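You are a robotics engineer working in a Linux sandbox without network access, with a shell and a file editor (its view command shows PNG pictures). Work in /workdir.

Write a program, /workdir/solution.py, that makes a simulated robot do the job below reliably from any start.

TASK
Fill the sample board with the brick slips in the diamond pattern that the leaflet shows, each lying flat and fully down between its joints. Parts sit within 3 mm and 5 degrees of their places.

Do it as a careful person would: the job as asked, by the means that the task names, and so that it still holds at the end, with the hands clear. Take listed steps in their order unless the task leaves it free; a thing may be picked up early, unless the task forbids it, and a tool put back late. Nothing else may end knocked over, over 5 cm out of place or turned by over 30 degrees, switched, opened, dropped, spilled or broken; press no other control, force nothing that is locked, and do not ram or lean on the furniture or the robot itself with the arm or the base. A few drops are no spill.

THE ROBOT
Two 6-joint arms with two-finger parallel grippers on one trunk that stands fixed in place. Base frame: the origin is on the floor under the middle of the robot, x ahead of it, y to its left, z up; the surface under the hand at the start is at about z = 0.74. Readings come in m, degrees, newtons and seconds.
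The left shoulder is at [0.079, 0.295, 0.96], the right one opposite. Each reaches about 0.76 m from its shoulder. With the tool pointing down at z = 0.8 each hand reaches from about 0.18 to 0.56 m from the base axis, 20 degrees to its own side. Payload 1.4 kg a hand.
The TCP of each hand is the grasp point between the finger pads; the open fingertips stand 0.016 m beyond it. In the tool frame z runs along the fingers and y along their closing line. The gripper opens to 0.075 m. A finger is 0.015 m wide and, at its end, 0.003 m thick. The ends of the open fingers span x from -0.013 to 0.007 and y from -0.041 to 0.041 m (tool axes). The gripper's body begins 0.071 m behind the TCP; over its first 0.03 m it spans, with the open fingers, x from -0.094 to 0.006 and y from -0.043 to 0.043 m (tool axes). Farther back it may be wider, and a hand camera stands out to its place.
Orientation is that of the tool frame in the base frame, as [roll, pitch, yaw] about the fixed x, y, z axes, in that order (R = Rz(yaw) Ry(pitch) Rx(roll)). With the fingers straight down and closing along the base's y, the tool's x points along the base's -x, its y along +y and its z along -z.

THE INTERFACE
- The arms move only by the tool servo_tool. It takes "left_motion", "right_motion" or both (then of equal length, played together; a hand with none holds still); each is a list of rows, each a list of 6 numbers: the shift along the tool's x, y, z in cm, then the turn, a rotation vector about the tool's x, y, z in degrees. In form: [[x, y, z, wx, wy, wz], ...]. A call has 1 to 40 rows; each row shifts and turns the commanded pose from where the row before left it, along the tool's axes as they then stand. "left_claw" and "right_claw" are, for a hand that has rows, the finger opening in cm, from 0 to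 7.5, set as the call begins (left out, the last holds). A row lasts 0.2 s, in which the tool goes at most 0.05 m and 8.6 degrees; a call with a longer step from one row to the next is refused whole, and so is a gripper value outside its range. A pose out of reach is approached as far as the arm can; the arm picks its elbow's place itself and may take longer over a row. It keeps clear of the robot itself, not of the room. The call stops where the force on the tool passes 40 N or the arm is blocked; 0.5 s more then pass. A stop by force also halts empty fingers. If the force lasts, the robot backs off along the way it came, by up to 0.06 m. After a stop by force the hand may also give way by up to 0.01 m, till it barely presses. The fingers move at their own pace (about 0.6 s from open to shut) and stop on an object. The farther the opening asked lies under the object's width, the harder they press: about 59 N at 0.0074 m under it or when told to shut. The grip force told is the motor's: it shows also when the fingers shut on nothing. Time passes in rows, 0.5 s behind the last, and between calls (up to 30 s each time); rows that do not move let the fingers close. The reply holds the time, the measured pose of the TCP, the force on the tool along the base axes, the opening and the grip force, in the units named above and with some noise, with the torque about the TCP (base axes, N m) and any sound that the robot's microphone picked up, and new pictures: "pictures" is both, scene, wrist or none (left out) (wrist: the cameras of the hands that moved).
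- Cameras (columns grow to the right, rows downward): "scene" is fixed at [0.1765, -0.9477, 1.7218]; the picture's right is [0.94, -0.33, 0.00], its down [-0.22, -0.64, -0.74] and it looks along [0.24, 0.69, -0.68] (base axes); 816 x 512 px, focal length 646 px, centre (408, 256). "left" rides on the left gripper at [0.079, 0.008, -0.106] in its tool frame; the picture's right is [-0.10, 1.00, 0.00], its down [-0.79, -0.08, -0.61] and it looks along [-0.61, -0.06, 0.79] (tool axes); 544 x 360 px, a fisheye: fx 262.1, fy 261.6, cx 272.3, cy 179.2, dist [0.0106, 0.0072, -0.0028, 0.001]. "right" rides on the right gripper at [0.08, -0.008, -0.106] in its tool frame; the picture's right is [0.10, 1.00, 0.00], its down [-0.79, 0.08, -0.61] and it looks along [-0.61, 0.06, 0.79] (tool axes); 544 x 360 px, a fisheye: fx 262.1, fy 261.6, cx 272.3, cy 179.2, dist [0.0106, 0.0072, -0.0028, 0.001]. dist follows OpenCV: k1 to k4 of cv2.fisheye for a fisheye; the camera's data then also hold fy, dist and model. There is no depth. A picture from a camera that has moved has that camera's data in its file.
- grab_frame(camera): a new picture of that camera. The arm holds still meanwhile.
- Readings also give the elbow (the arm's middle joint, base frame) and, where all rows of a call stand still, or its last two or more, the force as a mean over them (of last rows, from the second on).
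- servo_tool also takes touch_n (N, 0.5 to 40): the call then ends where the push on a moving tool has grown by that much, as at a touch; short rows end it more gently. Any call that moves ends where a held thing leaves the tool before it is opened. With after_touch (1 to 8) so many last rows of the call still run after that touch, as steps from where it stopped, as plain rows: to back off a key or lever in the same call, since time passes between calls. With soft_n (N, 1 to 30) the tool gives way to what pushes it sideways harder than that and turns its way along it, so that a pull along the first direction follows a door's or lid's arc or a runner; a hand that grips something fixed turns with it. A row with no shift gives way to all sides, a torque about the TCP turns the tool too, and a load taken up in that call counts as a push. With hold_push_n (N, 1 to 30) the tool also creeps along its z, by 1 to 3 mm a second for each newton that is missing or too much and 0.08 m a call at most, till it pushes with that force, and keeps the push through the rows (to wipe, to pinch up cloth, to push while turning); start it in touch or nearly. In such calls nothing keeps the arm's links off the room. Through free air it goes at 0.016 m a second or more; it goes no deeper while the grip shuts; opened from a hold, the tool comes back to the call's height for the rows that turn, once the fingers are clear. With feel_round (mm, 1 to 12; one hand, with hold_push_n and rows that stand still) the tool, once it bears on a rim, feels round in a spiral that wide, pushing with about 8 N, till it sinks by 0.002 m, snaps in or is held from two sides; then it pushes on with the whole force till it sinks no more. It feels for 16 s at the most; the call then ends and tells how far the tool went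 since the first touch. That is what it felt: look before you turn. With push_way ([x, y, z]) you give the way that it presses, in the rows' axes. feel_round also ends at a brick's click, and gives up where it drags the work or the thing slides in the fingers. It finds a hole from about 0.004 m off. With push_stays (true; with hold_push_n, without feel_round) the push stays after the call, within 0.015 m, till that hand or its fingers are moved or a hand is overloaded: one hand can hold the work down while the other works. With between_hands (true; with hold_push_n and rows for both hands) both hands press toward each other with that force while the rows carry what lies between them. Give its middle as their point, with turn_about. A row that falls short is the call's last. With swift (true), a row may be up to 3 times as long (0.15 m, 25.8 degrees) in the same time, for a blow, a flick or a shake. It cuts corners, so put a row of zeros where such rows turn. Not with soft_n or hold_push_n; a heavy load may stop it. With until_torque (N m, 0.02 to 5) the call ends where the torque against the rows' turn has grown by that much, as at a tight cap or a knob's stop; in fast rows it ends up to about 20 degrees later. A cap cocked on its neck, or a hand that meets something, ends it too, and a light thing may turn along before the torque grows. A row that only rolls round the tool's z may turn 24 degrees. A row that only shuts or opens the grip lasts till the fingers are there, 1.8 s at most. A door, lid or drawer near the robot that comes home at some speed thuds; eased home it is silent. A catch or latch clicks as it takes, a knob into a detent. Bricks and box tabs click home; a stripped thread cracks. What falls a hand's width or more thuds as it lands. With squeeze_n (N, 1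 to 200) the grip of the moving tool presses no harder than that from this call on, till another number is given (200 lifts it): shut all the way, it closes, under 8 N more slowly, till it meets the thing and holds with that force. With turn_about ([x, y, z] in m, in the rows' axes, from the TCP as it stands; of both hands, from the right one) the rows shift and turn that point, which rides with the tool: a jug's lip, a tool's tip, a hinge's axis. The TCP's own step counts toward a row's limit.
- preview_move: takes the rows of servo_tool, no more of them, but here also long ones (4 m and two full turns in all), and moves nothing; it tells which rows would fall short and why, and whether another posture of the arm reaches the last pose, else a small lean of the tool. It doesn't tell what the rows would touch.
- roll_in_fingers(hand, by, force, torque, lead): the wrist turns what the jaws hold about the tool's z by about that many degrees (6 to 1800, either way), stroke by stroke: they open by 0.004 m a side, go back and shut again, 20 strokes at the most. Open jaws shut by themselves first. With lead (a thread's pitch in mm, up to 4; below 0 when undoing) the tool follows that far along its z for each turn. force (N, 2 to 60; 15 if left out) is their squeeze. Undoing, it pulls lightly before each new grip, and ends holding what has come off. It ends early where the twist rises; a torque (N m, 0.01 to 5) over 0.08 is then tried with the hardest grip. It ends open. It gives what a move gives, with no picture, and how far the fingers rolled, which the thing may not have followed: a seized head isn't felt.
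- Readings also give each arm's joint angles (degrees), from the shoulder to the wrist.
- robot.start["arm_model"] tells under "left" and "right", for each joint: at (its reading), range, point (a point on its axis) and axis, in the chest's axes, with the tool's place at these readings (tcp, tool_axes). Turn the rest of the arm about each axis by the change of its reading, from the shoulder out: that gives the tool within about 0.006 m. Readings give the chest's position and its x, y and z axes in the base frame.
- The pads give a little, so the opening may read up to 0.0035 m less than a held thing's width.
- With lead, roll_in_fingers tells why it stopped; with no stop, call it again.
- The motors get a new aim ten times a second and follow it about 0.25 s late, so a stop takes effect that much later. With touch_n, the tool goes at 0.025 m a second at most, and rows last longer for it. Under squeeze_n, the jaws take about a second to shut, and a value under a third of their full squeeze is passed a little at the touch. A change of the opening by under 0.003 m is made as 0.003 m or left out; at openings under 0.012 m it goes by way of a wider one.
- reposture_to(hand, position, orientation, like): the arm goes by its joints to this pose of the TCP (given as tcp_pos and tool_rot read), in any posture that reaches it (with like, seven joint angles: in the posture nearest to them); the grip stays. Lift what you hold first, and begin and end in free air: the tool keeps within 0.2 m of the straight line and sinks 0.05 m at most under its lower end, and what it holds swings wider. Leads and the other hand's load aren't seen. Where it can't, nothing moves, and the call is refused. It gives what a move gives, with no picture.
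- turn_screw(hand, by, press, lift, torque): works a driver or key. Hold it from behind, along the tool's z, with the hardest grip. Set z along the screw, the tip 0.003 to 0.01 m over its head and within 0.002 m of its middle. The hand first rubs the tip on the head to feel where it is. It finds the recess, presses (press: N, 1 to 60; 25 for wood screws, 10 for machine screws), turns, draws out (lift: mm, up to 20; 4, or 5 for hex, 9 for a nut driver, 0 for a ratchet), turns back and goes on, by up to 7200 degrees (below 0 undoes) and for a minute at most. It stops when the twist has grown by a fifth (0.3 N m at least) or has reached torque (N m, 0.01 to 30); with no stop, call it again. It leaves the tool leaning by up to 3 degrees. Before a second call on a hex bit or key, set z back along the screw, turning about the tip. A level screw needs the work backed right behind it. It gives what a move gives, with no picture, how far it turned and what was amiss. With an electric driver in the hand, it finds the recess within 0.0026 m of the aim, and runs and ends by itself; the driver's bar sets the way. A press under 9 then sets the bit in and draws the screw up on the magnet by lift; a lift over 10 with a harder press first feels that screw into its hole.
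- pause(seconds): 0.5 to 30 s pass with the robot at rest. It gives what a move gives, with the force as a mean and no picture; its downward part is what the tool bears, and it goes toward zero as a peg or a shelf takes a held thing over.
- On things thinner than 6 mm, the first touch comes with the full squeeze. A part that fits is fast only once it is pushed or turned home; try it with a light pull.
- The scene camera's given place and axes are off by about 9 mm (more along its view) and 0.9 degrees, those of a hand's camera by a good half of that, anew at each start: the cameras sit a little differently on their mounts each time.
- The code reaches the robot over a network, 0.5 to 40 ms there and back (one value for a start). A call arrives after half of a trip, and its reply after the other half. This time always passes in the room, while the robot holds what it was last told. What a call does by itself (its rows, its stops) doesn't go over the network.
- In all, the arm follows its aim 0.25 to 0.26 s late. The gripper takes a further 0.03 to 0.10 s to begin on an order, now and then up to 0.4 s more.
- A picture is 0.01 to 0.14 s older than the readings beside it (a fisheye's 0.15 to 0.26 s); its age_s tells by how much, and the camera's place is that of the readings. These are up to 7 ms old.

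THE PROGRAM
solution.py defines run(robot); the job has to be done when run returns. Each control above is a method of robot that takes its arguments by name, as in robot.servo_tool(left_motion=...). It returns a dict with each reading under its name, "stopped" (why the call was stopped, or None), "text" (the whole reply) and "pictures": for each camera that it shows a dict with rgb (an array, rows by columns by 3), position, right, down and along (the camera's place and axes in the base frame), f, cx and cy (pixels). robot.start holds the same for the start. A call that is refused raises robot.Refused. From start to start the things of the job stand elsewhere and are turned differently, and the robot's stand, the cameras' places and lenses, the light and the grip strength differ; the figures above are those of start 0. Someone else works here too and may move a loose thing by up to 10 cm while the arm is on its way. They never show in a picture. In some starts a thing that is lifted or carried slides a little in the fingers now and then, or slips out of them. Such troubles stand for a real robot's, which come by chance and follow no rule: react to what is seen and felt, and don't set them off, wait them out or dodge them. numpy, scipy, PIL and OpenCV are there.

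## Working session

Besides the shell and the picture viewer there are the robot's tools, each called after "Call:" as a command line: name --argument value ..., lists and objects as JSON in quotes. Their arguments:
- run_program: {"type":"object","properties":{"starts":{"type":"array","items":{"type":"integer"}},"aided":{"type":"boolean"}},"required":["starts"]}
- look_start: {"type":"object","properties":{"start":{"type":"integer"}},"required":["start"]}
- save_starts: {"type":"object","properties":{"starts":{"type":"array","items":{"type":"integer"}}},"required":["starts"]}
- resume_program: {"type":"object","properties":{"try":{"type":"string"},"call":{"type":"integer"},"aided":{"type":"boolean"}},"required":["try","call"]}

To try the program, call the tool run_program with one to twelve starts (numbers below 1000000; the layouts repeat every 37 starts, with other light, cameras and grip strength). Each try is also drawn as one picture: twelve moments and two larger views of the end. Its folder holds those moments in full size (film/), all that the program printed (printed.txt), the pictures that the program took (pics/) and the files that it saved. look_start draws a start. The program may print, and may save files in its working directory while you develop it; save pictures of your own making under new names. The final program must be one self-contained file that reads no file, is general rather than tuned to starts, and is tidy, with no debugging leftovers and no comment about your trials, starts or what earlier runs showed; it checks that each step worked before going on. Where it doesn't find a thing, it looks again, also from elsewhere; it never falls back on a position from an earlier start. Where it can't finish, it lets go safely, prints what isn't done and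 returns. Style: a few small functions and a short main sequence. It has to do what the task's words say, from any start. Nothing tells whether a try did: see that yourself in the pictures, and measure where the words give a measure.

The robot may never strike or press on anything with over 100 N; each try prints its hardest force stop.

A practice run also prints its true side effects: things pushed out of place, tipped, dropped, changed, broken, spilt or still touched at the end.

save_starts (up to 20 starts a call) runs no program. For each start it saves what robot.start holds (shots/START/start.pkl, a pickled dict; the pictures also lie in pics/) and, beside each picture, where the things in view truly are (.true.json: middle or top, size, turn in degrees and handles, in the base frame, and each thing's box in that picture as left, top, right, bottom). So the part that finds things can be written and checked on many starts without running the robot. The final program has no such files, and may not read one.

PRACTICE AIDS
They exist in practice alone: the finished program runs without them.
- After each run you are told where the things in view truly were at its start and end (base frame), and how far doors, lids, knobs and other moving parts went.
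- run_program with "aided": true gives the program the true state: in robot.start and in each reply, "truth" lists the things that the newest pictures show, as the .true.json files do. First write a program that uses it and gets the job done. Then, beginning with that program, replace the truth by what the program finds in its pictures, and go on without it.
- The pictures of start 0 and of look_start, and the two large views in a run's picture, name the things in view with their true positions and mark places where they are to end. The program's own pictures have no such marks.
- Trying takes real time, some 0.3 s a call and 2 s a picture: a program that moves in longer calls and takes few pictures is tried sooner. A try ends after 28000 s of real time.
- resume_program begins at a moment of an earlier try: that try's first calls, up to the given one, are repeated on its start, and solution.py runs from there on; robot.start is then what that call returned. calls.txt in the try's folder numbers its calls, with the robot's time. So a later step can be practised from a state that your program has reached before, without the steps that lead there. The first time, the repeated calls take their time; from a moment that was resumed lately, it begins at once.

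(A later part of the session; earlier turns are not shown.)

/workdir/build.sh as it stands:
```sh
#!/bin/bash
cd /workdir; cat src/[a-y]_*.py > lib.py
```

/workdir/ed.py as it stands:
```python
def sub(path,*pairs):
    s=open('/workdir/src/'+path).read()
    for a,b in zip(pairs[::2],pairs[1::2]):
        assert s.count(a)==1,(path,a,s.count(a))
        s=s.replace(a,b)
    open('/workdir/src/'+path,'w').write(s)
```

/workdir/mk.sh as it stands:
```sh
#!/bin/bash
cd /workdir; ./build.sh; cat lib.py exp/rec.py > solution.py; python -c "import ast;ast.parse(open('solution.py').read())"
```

```bash
cd /workdir && cat src/g_plan.py
```

```text
# ---------------------------------------------------------------- choosing grips and moves

# A slip to carry: how it lies in the hand, the hand's pose and opening to take it, and where it is to lie.
Carry = namedtuple("Carry", "arm slip hand opening held target")
# A slip to slide with the shut fingertips: the hand's pose on its face or, to push it, beside it, and the way to go.
Slide = namedtuple("Slide", "arm slip hand way push")
NO_MOVE = (np.inf, None)
LABEL = frame(EZ * FULL[2], EZ * 90 * DEG)  # where a slip is passed from one grip to another
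NUDGE = 0.012                               # a slip this near its pocket is slid into it
SLIDING = (0.02, 22)                        # a slide makes do with less rise and a straighter elbow than a pick
NEAREST, WIDEST = -0.15, 0.52               # slips are slid no nearer to the table's edges than this
ABOUT_TURN = frame(turn=EZ * np.pi)
TABLE_BOX = (frame(EZ * (TABLE - 0.106)), np.array([1, 1, 0.1]))
# All the room that the leaflet's easel may take up behind the board.
EASEL_BOX = (frame((0.19, 0, TABLE), EY * 27 * DEG) @ frame((0.1, 0, 0.14)), np.array([0.1, 0.28, 0.16]))


def downward(place, yaw, lean=0.0):
    """The hand with its fingertips on a place, leaning by so many degrees about its closing line."""
    return (frame(place, EZ * yaw * DEG) @ frame(turn=EX * np.pi) @ frame(turn=EY * lean * DEG)
            @ frame((-0.001, 0, -TIP)))


def hovers(arm, hand):
    """Whether the hand is about where a move to this pose begins."""
    return alike(arm.hand(), shifted(hand, EZ * HOVER), 0.03, 30)


def cheapest(options):
    return min(options, key=lambda option: option[0], default=NO_MOVE)


def least_strain(arm, options, opening):
    """Of hand poses, each with a cost, the one for which that cost and the arm's strain are least."""
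    best = NO_MOVE
    for cost, hand in sorted(options, key=lambda option: option[0]):
        if cost < best[0]:
            best = cheapest([best, (cost + arm.strain(hand, opening), hand)])
    return best


def span(held):
    """The width of a held slip between the fingers."""
    return 2 * np.abs(np.rint(held.pose[1, :3])) @ SIZE[held.kind]


def into_easel(hand, opening):
    """How deep the hand, above the slips, reaches into the room that the easel may take up."""
    points, (pose, half) = apply(hand, hand_points(opening)), EASEL_BOX
    return (half - np.abs(apply(invert(pose), points[points[:, 2] > 0.025]))).min(1).max(initial=0)


def grips(kind):
    """The ways in which a slip may lie in the hand, each with a cost, the best first."""
    options = []
    for lean, depth, yaw in itertools.product((0, -12, 12, -24, 24, -33, 33), (0.013, 0.008), (0, 90)):
        if yaw == 0 or kind == "half":
            hand = downward(EZ * (SIZE[kind][2] - depth + 0.005 * abs(np.sin(lean * DEG))), yaw, lean)
            options.append(((lean / 28) ** 2 + 1.5 * (depth < 0.01) + 0.2 * (yaw > 0), Slip(kind, invert(hand))))
    return sorted(options, key=lambda option: option[0])


def best_pick(arm, slip, held, obstacles):
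    """The cost, pose and opening of the hand that takes a slip into this grip."""
    for extra, room in ((0, 0.016), (1, 0.007)):
        opening, options = span(held) + room, []
        for turn, tilt in itertools.product((np.eye(4), ABOUT_TURN), (0, -8, 8)):
            tilted = frame(EZ * TIP, EX * tilt * DEG) @ frame(-EZ * TIP)
            hand = slip.pose @ turn @ invert(held.pose) @ tilted
            if not touches(apply(hand, hand_points(opening)), obstacles) and not into_easel(hand, opening):
                options.append((extra + abs(tilt) / 8 - 0.5 * hovers(arm, hand), hand))
        if options:
            return least_strain(arm, options, opening) + (opening,)
    return np.inf, None, None


def best_setting(arm, held, target):
    """The cost and pose of the hand that sets a held slip down: flat or, for reach, with one edge first."""
    options = []
    for turn, side, tilt in itertools.product((np.eye(4), ABOUT_TURN), (-1, 1), (0, 6, 12, 20, 28)):
        across = side * np.rint(held.pose[1, :3]) * (1, 1, 0)
        low_edge = SIZE[held.kind] * (across - EZ)
        tipped = frame(low_edge, np.cross(EZ, across) * tilt * DEG) @ frame(-low_edge)
        hand = target @ turn @ tipped @ invert(held.pose)
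        if apply(hand, BODY_POINTS)[:, 2].min() > 0.025:
            options.append((tilt / 8, hand))
    return least_strain(arm, options, span(held) + 0.007)


def obstacles_for(slip, slips):
    others = [other for other in slips if other is not slip]
    return slip_boxes(others, 0.0015) + [BOARD_BOX, TABLE_BOX]


def best_carry(arm, choices, target, slips):
    """The cheapest way for an arm to carry one of the slips, each with a cost, to a target."""
    best = NO_MOVE
    for grip_cost, held in grips(choices[0][1].kind):
        if grip_cost + cheapest(choices)[0] >= best[0]:
            break
        grip_cost += best_setting(arm, held, target)[0]
        for cost, slip in choices:
            if grip_cost + cost < best[0]:
                pick_cost, hand, opening = best_pick(arm, slip, held, obstacles_for(slip, slips))
                best = cheapest([best, (grip_cost + cost + pick_cost, Carry(arm, slip, hand, opening, held, target))])
    return best


def fingertip_holds(arm, slip):
    """The best few poses in which an arm can set the shut fingertips on a slip's face, each with a cost."""
    out = (apply(arm.board(), slip.pose[:3, 3]) - arm.points[0]) @ arm.board()[:3, :3]
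    yaw, options = np.degrees(np.arctan2(-out[1], -out[0])), []
    for spot in ((0, 0), (0.5, 0), (-0.5, 0), (0, 0.4), (0, -0.4), (0, 0.75), (0, -0.75)):
        place = apply(slip.pose, SIZE[slip.kind] * (*spot, 1))
        for lean, swing, roll in itertools.product((0, -15, 15, -25, 25, -35, 35, -40), (0, -35, 35),
                                                   (0, -45, 45, -90, 90)):
            rolled = frame(EX * 0.005 * np.sign(lean) * (roll == 0), EZ * roll * DEG)
            hand = downward(place, yaw + swing, lean) @ rolled
            if apply(hand, BODY_POINTS)[:, 2].min() > 0.012:
                cost = (lean / 28) ** 2 + (swing / 60) ** 2 + abs(roll) / 180 + any(spot) + 40 * into_easel(hand, 0)
                options.append((cost + 2 * arm.strain(hand, 0, *SLIDING), hand, place))
        if sum(option[0] < 1 for option in options) >= 3:
            break
    return [option for option in sorted(options, key=lambda option: option[0])[:8] if option[0] < np.inf]


def best_slide(arm, slip, way, holds):
    """The cost and move by which an arm slides a slip along a way, pressing well behind its leading edge."""
    options, ahead = [], unit(way) @ slip.pose[:3, :3]
    for (cost, hand, place), back in itertools.product(holds, (0.008, 0.004, 0)):
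        room = (SIZE[slip.kind] - np.sign(ahead) * apply(invert(slip.pose), place)) / (np.abs(ahead) + 1e-9)
        start = shifted(hand, -back * unit(way))
        if arm.strain(start, 0, *SLIDING) < np.inf:
            options.append((cost + (max(0, 0.033 - room[:2].min() - back) / 0.008) ** 2, shifted(start, way)))
    cost, hand = least_strain(arm, options, 0)
    return NO_MOVE if cost == np.inf else (cost, Slide(arm, slip, shifted(hand, -way), way, False))


def best_push(arm, slip, ahead, height, end):
    """The cost and move by which the shut fingertips, at a height, push a slip ahead till they are at `end`."""
    rear, options = (slip_corners(slip) @ ahead).min() - 0.004, []
    for yaw, lean, tilt in itertools.product(range(0, 360, 45), (0, -15, 15, -30, 30), (0, -12, 12, -24, 24, 36)):
        hand = frame(slip.pose[:3, 3], EY * tilt * DEG) @ downward(np.zeros(3), yaw, lean)
        points = apply(hand, hand_points(0))
        tips = points[points[:, 2] < points[:, 2].min() + 0.009]
        hand = shifted(hand, ahead * (rear - (tips @ ahead).max()) + EZ * (height - tips[:, 2].min()))
        if apply(hand, BODY_POINTS)[:, 2].min() > 0.025 and not into_easel(hand, 0):
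            options.append(((lean / 28) ** 2 + (tilt / 20) ** 2 + 0.5 * (yaw % 90 > 0), hand))
    cost, hand = least_strain(arm, options, 0)
    return NO_MOVE if cost == np.inf else (cost, Slide(arm, slip, hand, ahead * (end - rear), True))


def best_nudge(arm, slip, pocket):
    """The push that takes a slip off the joint it rests on; once it is down, the fingertips pass over it."""
    off = pocket.middle - slip.pose[:3, 3] + 0.06 * slip.pose[:3, 2]
    axis = np.abs(off[:2]).argmax()
    ahead = np.sign(off[axis]) * np.eye(3)[axis]
    return best_push(arm, slip, ahead, 0.0135, pocket.middle @ ahead - pocket.cell[axis] + 0.014)


def best_topple(arm, slip, slips):
    """The push that lays a steep slip flat: if possible downhill, and away from the board and other slips."""
    middle, height, options = slip.pose[:3, 3], max(0.014, slip_corners(slip)[:, 2].max() - 0.012), []
    for side in (-1, 1):
        ahead = unit(side * slip.pose[:3, 2] * (1, 1, 0))
        fallen = Slip(slip.kind, shifted(slip.pose, 0.04 * ahead))
        cost, move = best_push(arm, slip, ahead, height, middle @ ahead + 0.025)
        cost += 4 * on_board(fallen) + 2 * touches(face_points(fallen, 0), obstacles_for(slip, slips))
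        options.append((cost - 3 * side * slip.pose[2, 2], move))
    return cheapest(options)


def best_fetch(arm, slip, slips):
    """The cheapest slide over the table that brings a slip to where the arm can take it."""
    best, held, obstacles = NO_MOVE, grips(slip.kind)[0][1], obstacles_for(slip, slips)
    holds = fingertip_holds(arm, slip)
    for length, angle in itertools.product((0.05, 0.08, 0.11, 0.15), np.radians(np.arange(0, 360, 22.5))):
        way, cost = length * np.array([np.cos(angle), np.sin(angle), 0]), 10 * length + cheapest(holds)[0]
        stages = [Slip(slip.kind, shifted(slip.pose, share * way)) for share in (0.4, 0.7, 1, 1.15)]
        cost += sum(touches(face_points(stage, -0.003) - EZ * 0.01, obstacles) for stage in stages)
        x, y = stages[-1].pose[:2, 3]
        if cost < best[0] and not on_board(stages[-1]) and x > NEAREST and abs(y) < WIDEST:
            early, late = (best_pick(arm, stage, held, obstacles)[0] for stage in stages[1:3])
            cost += late + min(1, early)
            if cost < best[0]:
                slide_cost, slide = best_slide(arm, slip, way, holds)
                best = cheapest([best, (cost + slide_cost - cheapest(holds)[0], slide)])
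    return best


def best_remedy(arms, slip, pocket, slips):
    """The move for a slip that stands steeply, or that lies nearly in its pocket."""
    way = (pocket.middle - slip.pose[:3, 3]) * (1, 1, 0)
    if steep(slip):
        return cheapest([best_topple(arm, slip, slips) for arm in arms])
    if np.linalg.norm(way) > NUDGE or abs(slip.pose[1, 0]) < np.cos(6 * DEG) or pocket.nudges >= 3:
        return NO_MOVE
    push = cheapest([best_nudge(arm, slip, pocket) for arm in arms])
    return push if push[1] else cheapest([best_slide(arm, slip, way, fingertip_holds(arm, slip)) for arm in arms])


def best_delivery(arms, choices, pocket, slips):
    """The cheapest move that puts one of the slips into the pocket, or within better reach for that."""
    best = cheapest([best_carry(arm, choices, pocket.seat, slips) for arm in arms])
    off_label = [choice for choice in choices if np.linalg.norm(choice[1].pose[:2, 3]) > 0.02]
    for (extra, target), arm in itertools.product(((2.5, pocket.seat), (4, LABEL)), arms):
        if extra >= best[0] or not off_label:
            break
        if target is LABEL:
            cost, move = best_carry(arm, off_label, LABEL, slips)
            best = cheapest([best, (extra + cost, move)])
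        reach = min(cost + best_setting(arm, held, target)[0] for cost, held in grips(pocket.kind)[:10])
        for _, slip in off_label:
            if extra + reach < best[0] and arm.sign * slip.pose[1, 3] > 0:
                cost, move = best_fetch(arm, slip, slips)
                best = cheapest([best, (extra + reach + cost + 2 * (target is LABEL), move)])
    return best


def best_gaze(arm, point, distance):
    """The hand's pose from which the camera looks down on a point, past the shut fingers and the robot's stand."""
    sight, options = unit(np.array([-0.3, 0, 1])), []
    stand = (invert(arm.board()) @ frame(STAND_MIDDLE), STAND_HALF)
    surround = point * (1, 1, 0) + EZ * TABLE / 2 - np.outer((0.02, 0.03, 0.04), EX)
    for yaw, slant in itertools.product((90, -90, 135, -135, 180), (0, 15, 30, -20, -42)):
        hand = frame(turn=-EY * slant * DEG) @ downward(np.zeros(3), yaw)
        hand = shifted(hand, point - apply(hand, arm.mount[:3, 3] + distance * sight))
        if not into_easel(hand, 0):
            hidden = behind_boxes(apply(hand, arm.mount[:3, 3]), surround, [stand]).sum()
            options.append((abs(slant) / 40 + 0.1 * (yaw != 90 * arm.sign) + hidden, hand))
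    return least_strain(arm, options, 0)[1]
```

```bash
cd /workdir && cat src/h_job.py; cat odd.sh tr.sh; cat exp/rec.py
```

```text
# ---------------------------------------------------------------- the job

PARK, PARK_YAW = (0.24, 0.55, 0.95), 150
STROKE = 0.065                              # a slip is slid no farther than this before it is looked at again


class Job:
    """What is known of the board and the slips, and the skills that change it."""

    def __init__(self, robot):
        self.arms = [Arm(robot, side) for side in ("left", "right")]
        self.pockets = sorted(leaflet_pockets(), key=lambda pocket: (pocket.course, abs(pocket.middle[1])))
        # The loose slips, those in the last picture, and those that don't show from where the hand starts for them.
        self.loose, self.fresh, self.hidden = [], [], []
        self.working = None

    def slips(self):
        return self.loose + seated(self.pockets)

    def unfilled(self):
        return [pocket for pocket in self.pockets if not pocket.filled]

    def arms_by_turn(self):
        return sorted(self.arms, key=lambda arm: arm is not self.working)

    def headroom(self):
        """The height at which things pass safely over all slips."""
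        return max([0.01] + [slip_corners(slip)[:, 2].max() for slip in self.loose]) + 0.018

    def use(self, arm):
        """Take the other arm out of this one's way."""
        other, self.working = self.working, arm
        if other not in (None, arm):
            park = invert(other.board()) @ downward(np.multiply(PARK, (1, other.sign, 1)), other.sign * PARK_YAW)
            other.travel([park], self.headroom() + 0.02)
            self.fresh = []

    def visit(self, arm, hand, opening=0.075):
        """Bring an empty hand to a pose."""
        self.use(arm)
        if arm.hand()[2, 3] < 0.03:
            arm.rise()
        return arm.travel([hand], self.headroom() + 0.01, claw=opening)

    def track(self, arm, view):
        """Correct the arm's errors by the board in its picture, if that is seen well; gives the camera's pose."""
        for more_doubt, least_support, least_found in ((0, 0.62, 50), (doubt_of(10, 2), 0.72, 100)):
            fit = fit_board(view, invert(arm.camera()), arm.board_doubt() + more_doubt, self.pockets, self.loose)
            trace("board" if least_found == 50 else "WIDE", support(fit), len(fit.found), m6(arm.camera() @ fit.pose))
            if support(fit) > least_support and fit.found.sum() > least_found:
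                arm.learn(fit)
                break
            if len(fit.found) < 100:
                break
        return arm.camera()

    def find_board(self, arm):
        """Find the board, and learn the arm's errors by seeing it from several sides."""
        for place in ((-0.02, 0.04, 0.16), (0.06, 0.0, 0.19), (-0.08, 0.1, 0.19)):
            self.visit(arm, downward(np.multiply(place, (1, arm.sign, 1)), arm.sign * 90))
            fingers_seen, view = arm.fit_fingers(), arm.view()
            fits = [fit_board(view, guess, doubt_of(6, 2.5), self.pockets, [])
                    for guess in board_guesses(view, arm.camera(), self.pockets)]
            fit = max(fits, key=lambda fit: fit.found.sum())
            trace("first", fingers_seen, support(fit), len(fit.found))
            if fingers_seen and support(fit) > 0.75 and fit.found.sum() > 150:
                arm.learn(fit)
                arm.balance = white_balance(view, arm.camera(), self.pockets)
                break
        else:
            return False
        for place, yaw in (((-0.04, 0.03, 0.1), 180), ((0, 0.16, 0.1), 100)):
            self.visit(arm, downward(np.multiply(place, (1, arm.sign, 1)), arm.sign * yaw))
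            self.track(arm, arm.view())
        return True

    def survey(self):
        """With each arm, find the board and then the slips on its side; tells whether both found the board."""
        for arm in self.arms:
            arm.reposture([PARK[0], arm.sign * PARK[1], PARK[2]], [180, 0, arm.sign * PARK_YAW])
        for arm in self.arms[::-1]:
            if not self.find_board(arm):
                return False
            for x in (-0.1, 0.02, 0.14):
                self.gaze(arm, (x, arm.sign * 0.39, TABLE), 0.33, strays=False)
        return True

    def scan(self, arm, strays=False):
        """Bring the list of loose slips up to date by a new picture."""
        view = arm.view()
        camera, colours = self.track(arm, view), colour_maps(view)
        for pocket in self.unfilled():
            home, placed = Slip(pocket.kind, pocket.seat), seated(self.pockets)
            if colour_share(view, colours, camera, home) > 0.6 and lies_home(view, camera, pocket, placed):
                pocket.filled = True
                self.loose = [slip for slip in self.loose if not overlap(slip, home)]
        self.fresh = find_slips(view, camera, seated(self.pockets), self.loose, strays or any(map(raised, self.loose)))
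        self.loose = self.fresh + [slip for slip in self.loose if not any(overlap(slip, new) for new in self.fresh)
                                   and colour_share(view, colours, camera, slip) > -0.2]
        trace("scan", len(self.loose), [(s.kind, *m6(s.pose).round().astype(int).tolist()) for s in self.fresh])

    def gaze(self, arm, point, distance=0.25, strays=True):
        """Look for slips round a point, if the arm can get a view of it."""
        hand = best_gaze(arm, np.array(point), distance)
        if hand is not None:
            self.visit(arm, hand, 0)
            self.scan(arm, strays)

    def search(self):
        """Look over the whole of the table that the arms reach."""
        trace("SEARCH")
        for arm in self.arms_by_turn():
            for x, y in itertools.product((-0.1, 0.05, 0.2), (0.08, 0.26, 0.44)):
                self.gaze(arm, (x, arm.sign * y, TABLE))

    def choose(self, pocket):
        """The next move toward filling a pocket, or None; strays and far slips are taken first."""
        arms, slips = self.arms_by_turn(), self.slips()
        choices = [(-2 * slip.pose[0, 3] - 3 * raised(slip) - 0.3 * self.just_seen(slip), slip)
                   for slip in self.loose if slip.kind == pocket.kind]
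        cost, move = cheapest([best_remedy(arms, slip, pocket, slips) for _, slip in choices])
        trace("CHOSE remedy", cost, m6(move.slip.pose), move.push, move.way * 1000) if move else None
        if choices and cost == np.inf:
            cost, move = best_delivery(arms, choices, pocket, slips)
            trace("CHOSE", pocket.kind, pocket.course, cost, move and (type(move).__name__, getattr(move, "target", 0) is LABEL, move.arm.side, m6(move.slip.pose)))
        return move if cost < np.inf else None

    def just_seen(self, slip):
        return any(slip is new for new in self.fresh)

    def sighted(self, move):
        """Whether the move's slip has just been seen by its arm and, if possible, from where the move begins."""
        hidden = any(overlap(move.slip, slip) for slip in self.hidden)
        return (move.arm is self.working and self.just_seen(move.slip)
                and (isinstance(move, Slide) or hidden or hovers(move.arm, move.hand)))

    def sight(self, move):
        """Look at the move's slip from where the move begins or, if it does not show there, from aside."""
        if isinstance(move, Carry):
            if not self.visit(move.arm, shifted(move.hand, EZ * HOVER), move.opening):
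                move.arm.failed.append(move.hand)
            self.scan(move.arm)
            if any(overlap(move.slip, slip) for slip in self.fresh):
                return
            self.hidden.append(move.slip)
        trace("ASIDE")
        self.take_off_list(move.slip)
        self.gaze(move.arm, move.slip.pose[:3, 3], 0.22)

    def take_off_list(self, slip):
        self.loose, self.fresh = [other for other in self.loose if other is not slip], []

    def regard(self, arm, held):
        """How the slip lies in the hand by a new picture, or None if it is gone; also tracks the board."""
        view = arm.view()
        if abs(arm.opening - span(held)) > 0.004:
            trace("GONE")
            return None
        guess, turn = Slip(held.kind, arm.hand() @ held.pose), np.kron(np.eye(2), held.pose[:3, :3])
        fit, slid = (fit_slip(view, arm.camera(), guess, turn.T @ doubt_of(*spread) @ turn)[1]
                     for spread in (((3, 1, 1.5), (3, 2, 1)), ((10, 1, 5), (3, 12, 1))))
        if support(slid) > support(fit) + 0.1:
            fit = slid
        trace("held", fit is slid, support(fit), len(fit.found), m6(invert(held.pose) @ arm.mount @ fit.pose))
        view.cover([apply(fit.pose, corners(SIZE[held.kind]))])
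        self.track(arm, view)
        return Slip(held.kind, arm.mount @ fit.pose) if support(fit) > 0.6 else held

    def approach(self, move, height, opening):
        """Bring the hand to a height over the move's pose; tells whether it has come near."""
        if not hovers(move.arm, move.hand) or abs(move.arm.opening - opening) > 0.02:
            self.visit(move.arm, shifted(move.hand, EZ * HOVER), opening)
        near = hovers(move.arm, move.hand)
        if near:
            move.arm.go(shifted(move.hand, EZ * height), claw=opening, step=0.02)
        return near

    def pick(self, move):
        """Take the slip and lift it; gives how it lies in the hand, or None."""
        arm = move.arm
        if self.approach(move, 0.03, move.opening) and arm.reach_down(move.hand):
            arm.claw(0)
            trace("width", arm.opening, arm.reply[arm.side + "_grip_force"])
            if abs(arm.opening - span(move.held)) < 0.004:
                self.take_off_list(move.slip)
                arm.rise()
                return self.regard(arm, move.held)
            arm.claw(move.opening)
        trace("NOPICK")
        arm.failed.append(move.hand)
        return None

    def bring(self, arm, held, hand):
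        """Carry the held slip to above this pose of the hand, coming in from the side rather than over laid slips."""
        load, start = slip_corners(held), arm.hand()[:3, 3]
        way = [shifted(hand, EZ * (self.headroom() - apply(hand, load)[:, 2].min()))]
        if start[0] > hand[0, 3] and abs(start[1]) > 0.22:
            way.insert(0, shifted(way[0], EY * (np.sign(start[1]) * 0.24 - hand[1, 3])))
        return arm.travel(way, self.headroom(), [load])

    def lower(self, arm, held, hand):
        """Lower the slip till the fingertips reach the joints, a tilted one low edge first; tells if it sank."""
        rest = shifted(hand, EZ * max(0, -apply(hand, hand_points(span(held)))[:, 2].min()))
        low_side = unit((hand @ held.pose)[:3, 2] * (1, 1, 0))
        arm.go(shifted(rest, 0.004 * (low_side - EZ)), step=0.004, free=False)
        load = slip_corners(held)
        trace("DOWN", (apply(arm.hand(), load) - apply(rest, load))[:, 2].max() * 1000, 0, low_side)
        return (apply(arm.hand(), load) - apply(rest, load))[:, 2].max() < 0.0055

    def set_down(self, arm, held, target):
        """Bring the held slip onto its target, again if it catches on a joint; tells whether it may be let go."""
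        for attempt in range(3):
            _, hand = best_setting(arm, held, target)
            if hand is None or not self.bring(arm, held, hand):
                trace("NOSETTING", hand is None)
                return False
            goal = hand @ held.pose
            trace("setting", np.degrees(np.arccos(min(1, goal[2, 2]))), m6(held.pose))
            for heights, within in (([0.026, 0.021, 0.018], 0.003), ([0.015, 0.013], 0.0009)):
                held = self.regard(arm, held)
                if held is None:
                    return False
                hand = goal @ invert(held.pose)
                arm.close_in(hand, heights, within)
            trace("off" if arm.miss(shifted(hand, EZ * 0.013)) < 0.005 else "MISSED", m6(invert(goal) @ arm.hand() @ held.pose))
            if arm.miss(shifted(hand, EZ * 0.013)) < 0.005 and (self.lower(arm, held, hand) or attempt == 2):
                return True
        return False

    def carry(self, move, pocket):
        arm = move.arm
        held = self.pick(move)
        done = held is not None and self.set_down(arm, held, move.target)
        if not done and arm.opening > 0.01 and held is not None:
            arm.travel([shifted(move.hand, EZ * HOVER)], self.headroom() + 0.02)
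            arm.go(shifted(move.hand, EZ * 0.004), free=False)
        arm.claw(span(move.held) + 0.007)
        arm.rise()
        if done and move.target is pocket.seat:
            pocket.filled = True
            pocket.filled = pocket in self.confirm(arm, [pocket])

    def slide(self, move, pocket):
        """Push a slip with the shut fingertips, or press on it and drag it."""
        arm, steps = move.arm, ([0.012, 0.002], 0.0015) if move.push else ([0.012], 0.002)
        if self.approach(move, 0.02, 0) and arm.close_in(move.hand, *steps):
            if move.push:
                arm.go(move.hand, shifted(move.hand, move.way), step=0.003, free=False)
            else:
                arm.drag(move.hand, min(np.linalg.norm(move.way) + 0.008, STROKE) * unit(move.way))
        arm.rise()
        arm.failed.append(move.hand)
        pocket.nudges += on_board(move.slip)

    def confirm(self, arm, pockets):
        """Those of the pockets that a new picture shows to be rightly filled."""
        view = arm.view()
        camera = self.track(arm, view)
        return [pocket for pocket in pockets if lies_home(view, camera, pocket, seated(self.pockets))]

    def count(self, kind):
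        return sum(slip.kind == kind for slip in self.slips())

    def make(self, move, pocket):
        """Make a move; unless it filled the pocket, look back along its way till the slip is found again."""
        count = self.count(pocket.kind)
        (self.carry if isinstance(move, Carry) else self.slide)(move, pocket)
        self.take_off_list(move.slip)
        start, end = move.slip.pose[:2, 3], move.arm.hand()[:2, 3]
        for share, distance in ((1, 0.24), (0.65, 0.27), (0.3, 0.25), (0, 0.3)):
            if self.count(pocket.kind) < count:
                self.gaze(move.arm, (*(start + share * (end - start)), 0), distance)

    def fill(self, pocket):
        """Make moves till the pocket is filled, searching once if none can be made."""
        searched = False
        for _ in range(20):
            move = None if pocket.filled else self.choose(pocket)
            if move is None and (searched or pocket.filled):
                return
            if move is None:
                searched = True
                self.search()
            elif not self.sighted(move):
                self.sight(move)
            else:
                self.make(move, pocket)

    def inspect(self):
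        """Look at all filled pockets again; those that pass in no view count as unfilled."""
        trace("INSPECT")
        doubted = [pocket for pocket in self.pockets if pocket.filled]
        for arm in self.arms_by_turn():
            for pocket in [pocket for pocket in doubted if arm.sign * pocket.middle[1] > -0.06]:
                hand = best_gaze(arm, pocket.middle, 0.22) if pocket in doubted else None
                if hand is not None:
                    self.visit(arm, hand, 0)
                    passed = self.confirm(arm, doubted)
                    doubted = [other for other in doubted if other not in passed]
        for pocket in doubted:
            pocket.filled = False
        for pocket in doubted:
            trace("DOUBTED", pocket.kind, pocket.course, pocket.middle[1])
            self.gaze(self.arms[int(pocket.middle[1] < 0)], pocket.middle)


def run(robot):
    job = Job(robot)
    if not job.survey():
        print("Not done: the sample board was not found.")
        return
    for _ in range(3):
        for pocket in job.unfilled():
            job.fill(pocket)
        job.inspect()
        if not job.unfilled():
            break
    job.use(None)
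    for pocket in job.unfilled():
        print(f"Not done: no {pocket.kind} slip lies at y = {pocket.middle[1]:.3f} m in course {pocket.course + 1}.")
#!/bin/bash
for r in "$@"; do echo "== $r"; /workdir/tr.sh $r 0 9999 170 | awk '/STOPPED|MISSED|WIDE|OFFSET|GONE|NOPICK|NOSETTING|SEARCH|ASIDE|DOUBTED|INSPECT|remedy|Slide|DROP|DRAG|cpu|True, .[lr]|inf/ || (/DOWN/ && ($3>4 || $4>0))'; done
#!/bin/bash
grep -v "^ *[0-9]* \(  go\|board\|width\|setting\|held\)" /workdir/runs/$1/trace.txt | sed 's/array//g; s/  */ /g' | awk -v a=${2:-0} -v b=${3:-9999} '$1>=a && $1<=b' | cut -c1-${4:-150}

import pickle as _pk
np.set_printoptions(precision=1,suppress=True,linewidth=200,sign=' ')
_T=[];_LOG=[]
def m6(T):
    t=twist(T);return np.r_[t[:3]*1e3,t[3:]/DEG]
def trace(*a):
    _T.append('%3d '%len(_LOG)+' '.join('%.3f'%x if isinstance(x,float) else str(x) for x in a))
class _Rec:
    def __init__(s,r):s._r=r;s.start=r.start;s.Refused=r.Refused;_LOG.append(('start',{},s._slim(r.start)))
    def _slim(s,r):
        r=dict(r);r['pictures']={c:{k:v for k,v in p.items() if k!='rgb'} for c,p in (r.get('pictures') or {}).items()};return r
    def __getattr__(s,n):
        def f(**k):
            try:r=getattr(s._r,n)(**k)
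            except s._r.Refused as e:_LOG.append((n,k,{'refused':str(e)}));raise
            _LOG.append((n,k,s._slim(r)));return r
        return f
_run=run
def run(robot):
    import time;t0=time.process_time()
    try:_run(_Rec(robot))
    finally:
        trace('cpu',time.process_time()-t0)
        _pk.dump(_LOG,open('log.pkl','wb'));open('trace.txt','w').write('\n'.join(_T)+'\n')
_ST=[];_track=Job.track
def _tr(self,arm,view):
    pre=dict(cam0=arm.camera(),doubt=arm.board_doubt())
    ok=_track(self,arm,view);import sys;fr=sys._getframe(1)
    _ST.append(dict(pre,i=len(_LOG),side=arm.side,cam=arm.camera(),mount=arm.mount,opening=arm.opening,balance=arm.balance,filled=[p.filled for p in self.pockets],loose=[tuple(s) for s in self.loose],who=fr.f_code.co_name,board=arm.board(),errors=arm.errors,
       held=tuple(fr.f_locals['held']) if fr.f_locals.get('held') else None,pocket=self.pockets.index(fr.f_locals['pocket']) if 'pocket' in fr.f_locals else None))
    return ok
Job.track=_tr
_run2=run
def run(robot):
    try:_run2(robot)
    finally:_pk.dump(_ST,open('st.pkl','wb'))
_go=Arm.go
def _g(self,*hands,**k):
    done=_go(self,*hands,**k)
    trace("  go", m6(invert(frame(hands[-1][:3, 3])) @ self.hand() @ invert(shifted(hands[-1], -hands[-1][:3, 3]))), self.reply[self.side + "_ft_force"])
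    return done
Arm.go=_g
```

```bash
cd /workdir && python -c "
from ed import sub
sub('f_arm.py','MOST_GIVE = 0.07  ','MOST_GIVE = 0.09  ')
" && grep -n "MOST_GIVE =" src/f_arm.py && ./build.sh && cat sim2.py | head -80 && time timeout 550 python sim2.py 2 40 0.160 0.175 | tail -50
```

```text
13:MOST_GIVE = 0.09                            # an arm that trails its command by much more counts as blocked
from dbg import *
import sys,time,lib
np.set_printoptions(precision=0,suppress=True,linewidth=200)
class R:pass
def sim(by,x,y,yaw,seed):
    rng=np.random.default_rng(seed);r=R();r.start=load(0);job=Job(r);pos=np.array([.325,by,.762])
    for a in job.arms:
        a.errors=np.r_[rng.normal(size=6)*np.radians([.7,.8,.8,2.5,2.5,2.5]),np.zeros(6),pos-BOARD_GUESS,0,0,0]
    kind='red' if abs(y)>.35 else 'yellow'
    job.loose=[Slip(kind,frame((x,y,-.012),EZ*yaw*DEG))]
    p=[p for p in job.pockets if p.kind==kind and p.course==4 and p.middle[1]*y>=-1e-9][0]
    for q in job.pockets:q.filled=q.course<4
    notes=[]
    for n in range(6):
        m=job.choose(p)
        if m is None:notes.append('FAIL');break
        job.take_off_list(m.slip);job.working=m.arm
        if isinstance(m,Slide):
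            w=min(np.linalg.norm(m.way),STROKE)*unit(m.way)
            at=apply(invert(m.slip.pose),apply(m.hand,(0.001,0,TIP)));ah=unit(m.way)@m.slip.pose[:3,:3]
            room=((SIZE[kind]-np.sign(ah)*at)/(np.abs(ah)+1e-9))[:2].min()
            job.loose.append(Slip(m.slip.kind,shifted(m.slip.pose,w)));notes.append('s(way %s room %.0f lean %.0f)'%(w[:2]*1e3,room*1e3,np.degrees(np.arccos(-m.hand[2,2]))))
        elif m.target is LABEL:job.loose.append(Slip(m.slip.kind,LABEL));notes.append('L')
        else:notes.append('pick lean %.0f'%np.degrees(np.arccos(-m.hand[2,2])));break
    else:notes.append('LOOP')
    return ' '.join(notes)
if __name__=='__main__':
    from multiprocessing import Pool
    rng=np.random.default_rng(int(sys.argv[1]));lo,hi=float(sys.argv[3]),float(sys.argv[4])
    jobs=[(float(rng.choice([-.1,-.05,0,.05,.1])),rng.uniform(lo,hi)-.325,rng.choice([-1,1])*(rng.choice([.265,.42])+rng.uniform(-.025,.025)),-90+rng.uniform(-20,20),int(rng.integers(1e6))) for _ in range(int(sys.argv[2]))]
    jobs.sort(key=lambda j:abs(j[0]+j[2]))
    with Pool(2) as P:
        for j,o in zip(jobs,P.starmap(sim,jobs,1)):print('board y %4.0f slip %3.0f %4.0f yaw %4.0f'%(j[0]*1e3,j[1]*1e3+325,(j[2]+j[0])*1e3,j[3]),o)
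board y  100 slip 164 -145 yaw  -86 s(way [ 25. -60.] room 28 lean 25) s(way [65.  0.] room 38 lean 15) pick lean 12
board y -100 slip 164  158 yaw  -82 s(way [25. 60.] room 34 lean 25) s(way [65.  0.] room 38 lean 25) pick lean 12
board y  100 slip 164 -159 yaw  -92 s(way [ 25. -60.] room 24 lean 15) s(way [65.  0.] room 38 lean 15) pick lean 0
board y -100 slip 171  189 yaw  -99 s(way [46. 46.] room 42 lean 15) pick lean 25
board y   50 slip 168 -195 yaw -108 s(way [ 46. -46.] room 20 lean 15) s(way [50.  0.] room 38 lean 15) pick lean 12
board y   50 slip 165 -204 yaw  -74 FAIL
board y   50 slip 163 -223 yaw  -74 s(way [ 46. -46.] room 13 lean 15) s(way [65.  0.] room 34 lean 15) pick lean 0
board y    0 slip 167  242 yaw  -94 s(way [65.  0.] room 37 lean 35) pick lean 0
board y    0 slip 164  252 yaw -107 FAIL
board y    0 slip 169  265 yaw  -82 s(way [46. 46.] room 32 lean 25) s(way [50.  0.] room 38 lean 15) pick lean 0
board y    0 slip 160 -274 yaw -102 FAIL
board y    0 slip 167  282 yaw  -95 s(way [25. 60.] room 29 lean 25) s(way [60. 25.] room 32 lean 15) pick lean 0
board y  100 slip 163 -301 yaw -109 s(way [46. 46.] room 31 lean 35) s(way [50.  0.] room 39 lean 15) pick lean 0
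board y  100 slip 168 -302 yaw -102 s(way [65.  0.] room 38 lean 35) pick lean 12
board y -100 slip 161  309 yaw  -91 s(way [ 46. -46.] room 8 lean 35) s(way [65.  0.] room 33 lean 15) pick lean 0
board y   50 slip 169  310 yaw -102 s(way [25. 60.] room 60 lean 25) s(way [65.  0.] room 37 lean 25) pick lean 0
board y  -50 slip 166 -323 yaw  -72 s(way [ 25. -60.] room 57 lean 25) s(way [65.  0.] room 35 lean 15) pick lean 0
board y -100 slip 174  329 yaw  -88 s(way [65.  0.] room 37 lean 25) pick lean 0
board y  100 slip 173 -337 yaw  -84 s(way [65.  0.] room 33 lean 25) pick lean 0
board y  100 slip 169  342 yaw  -75 s(way [25. 60.] room 15 lean 25) s(way [ 60. -25.] room 41 lean 15) pick lean 12
board y  -50 slip 173  355 yaw -107 s(way [65.  0.] room 39 lean 15) pick lean 0
board y  100 slip 161  364 yaw  -85 s(way [25. 60.] room 26 lean 35) s(way [25. 60.] room 63 lean 15) pick lean 0
board y  -50 slip 164  365 yaw  -87 s(way [ 46. -46.] room 29 lean 15) s(way [50.  0.] room 38 lean 15) pick lean 12
board y  -50 slip 175  365 yaw -103 s(way [46. 46.] room 20 lean 15) s(way [50.  0.] room 37 lean 15) pick lean 0
board y   50 slip 167 -376 yaw  -82 s(way [65.  0.] room 30 lean 25) pick lean 14
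board y  -50 slip 162  378 yaw  -93 s(way [46. 46.] room 18 lean 35) s(way [50.  0.] room 37 lean 15) pick lean 12
board y -100 slip 164 -379 yaw -109 s(way [ 25. -60.] room 24 lean 25) s(way [65.  0.] room 40 lean 15) pick lean 0
board y  100 slip 172  389 yaw  -85 s(way [ 60. -25.] room 32 lean 25) pick lean 0
board y    0 slip 167 -401 yaw  -71 s(way [60. 25.] room 34 lean 15) pick lean 12
board y    0 slip 161  423 yaw  -79 s(way [46. 46.] room 39 lean 25) pick lean 0
board y    0 slip 172  435 yaw  -94 s(way [60. 25.] room 35 lean 15) pick lean 0
board y    0 slip 168 -438 yaw  -92 s(way [ 46. -46.] room 41 lean 15) pick lean 0
board y   50 slip 171  472 yaw  -98 L pick lean 0
board y   50 slip 174  474 yaw  -85 pick lean 8
board y  -50 slip 168 -484 yaw  -97 L pick lean 0
board y  100 slip 167  500 yaw -106 pick lean 12
board y -100 slip 160 -501 yaw -108 pick lean 12
board y  100 slip 163  509 yaw  -84 pick lean 12
board y -100 slip 168 -520 yaw  -73 pick lean 12
board y  100 slip 174  534 yaw  -81 pick lean 0
real	3m48.438s
user	7m31.124s
sys	0m0.407s
```

```bash
cd /workdir && ./mk.sh
```

```text
(no output)
```

Call:
run_program --starts '[60,97,134,81,93,58]' --aided true

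```text
start 60: the program ran to its end; ended at 1320 s after 525 calls; force stops 0; side effects: none; picture: runs/039_start60/film.png
truly, at the start (base frame, m): red brick slip middle [0.571, -0.157, 0.75], turned -111.0 degrees; yellow brick slip middle [0.284, 0.448, 0.75], turned -93.0 degrees; red brick slip middle [0.204, -0.372, 0.75], turned -69.0 degrees; red half slip middle [0.514, -0.308, 0.75], turned -94.0 degrees; grey brick slip middle [0.282, 0.306, 0.75], turned -103.0 degrees; grey brick slip middle [0.276, -0.227, 0.75], turned -96.0 degrees; red half slip middle [0.389, 0.49, 0.75], turned -83.0 degrees; grey brick slip middle [0.287, -0.355, 0.75], turned -88.0 degrees; grey brick slip middle [0.42, -0.233, 0.75], turned -94.0 degrees; red half slip middle [0.36, -0.333, 0.75], turned -73.0 degrees; grey brick slip middle [0.557, 0.184, 0.75], turned -93.0 degrees; grey brick slip middle [0.187, -0.226, 0.75], turned -86.0 degrees; red half slip middle [0.48, 0.37, 0.75], turned -109.0 degrees; red brick slip middle [0.395, 0.331, 0.75], turned -81.0 degrees; yellow brick slip middle [0.179, 0.316, 0.75], turned -92.0 degrees; red brick slip middle [0.166, 0.483, 0.75], turned -105.0 degrees
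truly, at the end (base frame, m): red brick slip middle [0.206, 0.161, 0.762], turned -90.0 degrees; yellow brick slip middle [0.445, 0.049, 0.762], turned 90.0 degrees; red brick slip middle [0.204, -0.06, 0.762], turned 90.0 degrees; red half slip middle [0.384, -0.087, 0.762], turned 90.0 degrees; grey brick slip middle [0.326, 0.16, 0.762], turned -90.0 degrees; grey brick slip middle [0.324, -0.059, 0.762], turned 90.0 degrees; red half slip middle [0.265, -0.088, 0.762], turned -90.0 degrees; grey brick slip middle [0.386, 0.105, 0.762], turned 90.0 degrees; grey brick slip middle [0.385, -0.005, 0.762], turned 90.0 degrees; red half slip middle [0.266, 0.188, 0.762], turned 90.0 degrees; grey brick slip middle [0.265, 0.105, 0.762], turned 90.0 degrees; grey brick slip middle [0.265, -0.004, 0.762], turned 90.0 degrees; red half slip middle [0.384, 0.187, 0.762], turned 90.0 degrees; red brick slip middle [0.445, -0.059, 0.762], turned -90.0 degrees; yellow brick slip middle [0.205, 0.051, 0.762], turned 90.0 degrees; red brick slip middle [0.446, 0.16, 0.762], turned 90.0 degrees

start 97: the program ran to its end; ended at 1605 s after 612 calls; force stops 0; side effects: none; picture: runs/039_start97/film.png
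truly, at the start (base frame, m): red brick slip middle [0.571, -0.157, 0.75], turned -111.0 degrees; yellow brick slip middle [0.284, 0.448, 0.75], turned -93.0 degrees; red brick slip middle [0.204, -0.372, 0.75], turned -69.0 degrees; red half slip middle [0.514, -0.308, 0.75], turned -94.0 degrees; grey brick slip middle [0.281, 0.307, 0.75], turned -103.0 degrees; grey brick slip middle [0.276, -0.227, 0.75], turned -96.0 degrees; red half slip middle [0.388, 0.49, 0.75], turned -83.0 degrees; grey brick slip middle [0.287, -0.355, 0.75], turned -88.0 degrees; grey brick slip middle [0.42, -0.233, 0.75], turned -94.0 degrees; red half slip middle [0.36, -0.333, 0.75], turned -73.0 degrees; grey brick slip middle [0.557, 0.185, 0.75], turned -93.0 degrees; grey brick slip middle [0.187, -0.226, 0.75], turned -86.0 degrees; red half slip middle [0.48, 0.37, 0.75], turned -109.0 degrees; red brick slip middle [0.395, 0.332, 0.75], turned -81.0 degrees; yellow brick slip middle [0.178, 0.316, 0.75], turned -92.0 degrees; red brick slip middle [0.166, 0.483, 0.75], turned -105.0 degrees
truly, at the end (base frame, m): red brick slip middle [0.205, 0.161, 0.762], turned -90.0 degrees; yellow brick slip middle [0.445, 0.05, 0.762], turned 90.0 degrees; red brick slip middle [0.205, -0.06, 0.762], turned 90.0 degrees; red half slip middle [0.385, -0.087, 0.762], turned 89.0 degrees; grey brick slip middle [0.385, 0.105, 0.762], turned -90.0 degrees; grey brick slip middle [0.325, 0.16, 0.762], turned -90.0 degrees; red half slip middle [0.265, -0.087, 0.762], turned -89.0 degrees; grey brick slip middle [0.324, -0.06, 0.762], turned 90.0 degrees; grey brick slip middle [0.385, -0.005, 0.762], turned 90.0 degrees; red half slip middle [0.264, 0.187, 0.762], turned 90.0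 degrees; grey brick slip middle [0.264, 0.105, 0.762], turned 90.0 degrees; grey brick slip middle [0.265, -0.004, 0.762], turned 90.0 degrees; red half slip middle [0.386, 0.188, 0.762], turned 90.0 degrees; red brick slip middle [0.445, -0.06, 0.762], turned -90.0 degrees; yellow brick slip middle [0.204, 0.05, 0.762], turned 90.0 degrees; red brick slip middle [0.446, 0.16, 0.762], turned 90.0 degrees

start 134: the program ran to its end; ended at 3310 s after 1034 calls; force stops 1, the hardest at 40 N; side effects: none; picture: runs/039_start134/film.png
truly, at the start (base frame, m): red brick slip middle [0.571, -0.157, 0.75], turned -111.0 degrees; yellow brick slip middle [0.284, 0.448, 0.75], turned -93.0 degrees; red brick slip middle [0.204, -0.372, 0.75], turned -69.0 degrees; red half slip middle [0.514, -0.308, 0.75], turned -94.0 degrees; grey brick slip middle [0.282, 0.306, 0.75], turned -103.0 degrees; grey brick slip middle [0.276, -0.227, 0.75], turned -96.0 degrees; red half slip middle [0.389, 0.49, 0.75], turned -83.0 degrees; grey brick slip middle [0.287, -0.355, 0.75], turned -88.0 degrees; grey brick slip middle [0.42, -0.233, 0.75], turned -94.0 degrees; red half slip middle [0.36, -0.333, 0.75], turned -73.0 degrees; grey brick slip middle [0.557, 0.184, 0.75], turned -93.0 degrees; grey brick slip middle [0.187, -0.226, 0.75], turned -86.0 degrees; red half slip middle [0.48, 0.37, 0.75], turned -109.0 degrees; red brick slip middle [0.395, 0.331, 0.75], turned -81.0 degrees; yellow brick slip middle [0.179, 0.316, 0.75], turned -92.0 degrees; red brick slip middle [0.166, 0.483, 0.75], turned -105.0 degrees
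truly, at the end (base frame, m): red brick slip middle [0.206, 0.169, 0.768], turned 90.0 degrees; yellow brick slip middle [0.445, 0.05, 0.762], turned 90.0 degrees; red brick slip middle [0.204, -0.059, 0.762], turned 90.0 degrees; red half slip middle [0.385, -0.087, 0.762], turned 89.0 degrees; grey brick slip middle [0.385, 0.105, 0.762], turned -91.0 degrees; grey brick slip middle [0.326, 0.16, 0.762], turned -90.0 degrees; red half slip middle [0.265, -0.087, 0.762], turned -89.0 degrees; grey brick slip middle [0.326, -0.059, 0.762], turned 90.0 degrees; grey brick slip middle [0.385, -0.004, 0.762], turned 90.0 degrees; red half slip middle [0.266, 0.188, 0.762], turned 90.0 degrees; grey brick slip middle [0.266, -0.005, 0.762], turned -90.0 degrees; grey brick slip middle [0.266, 0.106, 0.762], turned 90.0 degrees; red half slip middle [0.385, 0.188, 0.762], turned -90.0 degrees; red brick slip middle [0.444, -0.06, 0.762], turned -90.0 degrees; yellow brick slip middle [0.205, 0.051, 0.762], turned 90.0 degrees; red brick slip middle [0.446, 0.16, 0.762], turned 90.0 degrees
Not done: no red slip lies at y = 0.110 m in course 5.

start 81: the program ran to its end; ended at 1010 s after 466 calls; force stops 0; side effects: none; picture: runs/039_start81/film.png
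truly, at the start (base frame, m): red brick slip middle [0.504, -0.213, 0.75], turned -105.0 degrees; yellow brick slip middle [0.297, 0.458, 0.75], turned -81.0 degrees; red brick slip middle [0.184, -0.353, 0.75], turned -107.0 degrees; red half slip middle [0.472, -0.36, 0.75], turned -72.0 degrees; grey brick slip middle [0.283, 0.325, 0.75], turned -97.0 degrees; grey brick slip middle [0.297, -0.2, 0.75], turned -85.0 degrees; red half slip middle [0.543, 0.354, 0.75], turned -94.0 degrees; grey brick slip middle [0.28, -0.359, 0.75], turned -92.0 degrees; grey brick slip middle [0.377, -0.197, 0.75], turned -88.0 degrees; red half slip middle [0.363, -0.313, 0.75], turned -92.0 degrees; grey brick slip middle [0.442, 0.303, 0.75], turned -86.0 degrees; grey brick slip middle [0.198, -0.211, 0.75], turned -84.0 degrees; red half slip middle [0.431, 0.406, 0.75], turned -105.0 degrees; red brick slip middle [0.36, 0.331, 0.75], turned -92.0 degrees; yellow brick slip middle [0.198, 0.301, 0.75], turned -80.0 degrees; red brick slip middle [0.182, 0.474, 0.75], turned -68.0 degrees
truly, at the end (base frame, m): red brick slip middle [0.444, -0.06, 0.762], turned 90.0 degrees; yellow brick slip middle [0.445, 0.05, 0.762], turned -90.0 degrees; red brick slip middle [0.205, 0.16, 0.762], turned -90.0 degrees; red half slip middle [0.384, -0.087, 0.762], turned 90.0 degrees; grey brick slip middle [0.385, 0.105, 0.762], turned -90.0 degrees; grey brick slip middle [0.325, 0.16, 0.762], turned -90.0 degrees; red half slip middle [0.385, 0.187, 0.762], turned 90.0 degrees; grey brick slip middle [0.265, -0.004, 0.762], turned 90.0 degrees; grey brick slip middle [0.325, -0.059, 0.762], turned 90.0 degrees; red half slip middle [0.266, 0.188, 0.762], turned 90.0 degrees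; grey brick slip middle [0.385, -0.005, 0.762], turned -90.0 degrees; grey brick slip middle [0.265, 0.105, 0.762], turned 90.0 degrees; red half slip middle [0.266, -0.088, 0.762], turned 90.0 degrees; red brick slip middle [0.446, 0.16, 0.762], turned -90.0 degrees; yellow brick slip middle [0.205, 0.05, 0.762], turned -90.0 degrees; red brick slip middle [0.205, -0.059, 0.762], turned 90.0 degrees

start 93: the program ran to its end; ended at 1061 s after 477 calls; force stops 0; side effects: none; picture: runs/039_start93/film.png
truly, at the start (base frame, m): red brick slip middle [0.512, -0.251, 0.75], turned -180.0 degrees; yellow brick slip middle [0.29, 0.464, 0.75], turned -86.0 degrees; red brick slip middle [0.183, -0.366, 0.75], turned -101.0 degrees; red half slip middle [0.495, -0.349, 0.75], turned -72.0 degrees; grey brick slip middle [0.299, 0.315, 0.75], turned -90.0 degrees; grey brick slip middle [0.278, -0.232, 0.75], turned -95.0 degrees; red half slip middle [0.444, 0.453, 0.75], turned -89.0 degrees; grey brick slip middle [0.279, -0.395, 0.75], turned 59.0 degrees; grey brick slip middle [0.378, -0.221, 0.75], turned -108.0 degrees; red half slip middle [0.378, -0.331, 0.75], turned -90.0 degrees; grey brick slip middle [0.462, 0.331, 0.75], turned -103.0 degrees; grey brick slip middle [0.198, -0.231, 0.75], turned -87.0 degrees; red half slip middle [0.364, 0.431, 0.75], turned -78.0 degrees; red brick slip middle [0.37, 0.308, 0.75], turned -93.0 degrees; yellow brick slip middle [0.186, 0.323, 0.75], turned -80.0 degrees; red brick slip middle [0.19, 0.462, 0.75], turned -103.0 degrees
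truly, at the end (base frame, m): red brick slip middle [0.446, -0.059, 0.762], turned -90.0 degrees; yellow brick slip middle [0.446, 0.049, 0.762], turned 90.0 degrees; red brick slip middle [0.205, 0.16, 0.762], turned -90.0 degrees; red half slip middle [0.385, -0.088, 0.762], turned 89.0 degrees; grey brick slip middle [0.385, 0.105, 0.762], turned -90.0 degrees; grey brick slip middle [0.265, -0.004, 0.762], turned 90.0 degrees; red half slip middle [0.386, 0.187, 0.762], turned 90.0 degrees; grey brick slip middle [0.326, 0.161, 0.762], turned -90.0 degrees; grey brick slip middle [0.326, -0.06, 0.762], turned -90.0 degrees; red half slip middle [0.266, -0.087, 0.762], turned 90.0 degrees; grey brick slip middle [0.385, -0.005, 0.762], turned 90.0 degrees; grey brick slip middle [0.265, 0.106, 0.762], turned 90.0 degrees; red half slip middle [0.266, 0.187, 0.762], turned -90.0 degrees; red brick slip middle [0.446, 0.159, 0.762], turned -90.0 degrees; yellow brick slip middle [0.204, 0.051, 0.762], turned -90.0 degrees; red brick slip middle [0.205, -0.06, 0.762], turned 90.0 degrees

start 58: the program ran to its end; ended at 1489 s after 533 calls; force stops 1, the hardest at 40 N; side effects: none; picture: runs/039_start58/film.png
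truly, at the start (base frame, m): red brick slip middle [0.592, -0.297, 0.75], turned -90.0 degrees; yellow brick slip middle [0.448, 0.365, 0.75], turned -83.0 degrees; red brick slip middle [0.328, -0.44, 0.75], turned -91.0 degrees; red half slip middle [0.726, -0.406, 0.75], turned -58.0 degrees; grey brick slip middle [0.435, 0.205, 0.75], turned -94.0 degrees; grey brick slip middle [0.434, -0.331, 0.75], turned -86.0 degrees; red half slip middle [0.524, 0.393, 0.75], turned -78.0 degrees; grey brick slip middle [0.397, -0.452, 0.75], turned 94.0 degrees; grey brick slip middle [0.518, -0.317, 0.75], turned -87.0 degrees; red half slip middle [0.631, -0.447, 0.75], turned -71.0 degrees; grey brick slip middle [0.697, 0.204, 0.75], turned -88.0 degrees; grey brick slip middle [0.321, -0.314, 0.75], turned -81.0 degrees; red half slip middle [0.521, 0.32, 0.75], turned -92.0 degrees; red brick slip middle [0.551, 0.225, 0.75], turned -71.0 degrees; yellow brick slip middle [0.343, 0.216, 0.75], turned -88.0 degrees; red brick slip middle [0.36, 0.342, 0.75], turned -84.0 degrees
truly, at the end (base frame, m): red brick slip middle [0.356, -0.159, 0.762], turned -90.0 degrees; yellow brick slip middle [0.355, -0.05, 0.762], turned -90.0 degrees; red brick slip middle [0.595, -0.16, 0.762], turned -90.0 degrees; red half slip middle [0.535, 0.088, 0.762], turned -89.0 degrees; grey brick slip middle [0.475, 0.06, 0.762], turned -90.0 degrees; grey brick slip middle [0.535, 0.005, 0.762], turned -89.0 degrees; red half slip middle [0.415, 0.087, 0.762], turned -90.0 degrees; grey brick slip middle [0.476, -0.16, 0.762], turned 90.0 degrees; grey brick slip middle [0.535, -0.104, 0.762], turned -90.0 degrees; red half slip middle [0.536, -0.188, 0.762], turned -90.0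 degrees; grey brick slip middle [0.415, 0.005, 0.762], turned 89.0 degrees; grey brick slip middle [0.415, -0.105, 0.762], turned 89.0 degrees; red half slip middle [0.416, -0.188, 0.762], turned -90.0 degrees; red brick slip middle [0.596, 0.06, 0.762], turned -90.0 degrees; yellow brick slip middle [0.596, -0.05, 0.762], turned -90.0 degrees; red brick slip middle [0.355, 0.06, 0.762], turned -90.0 degrees
```

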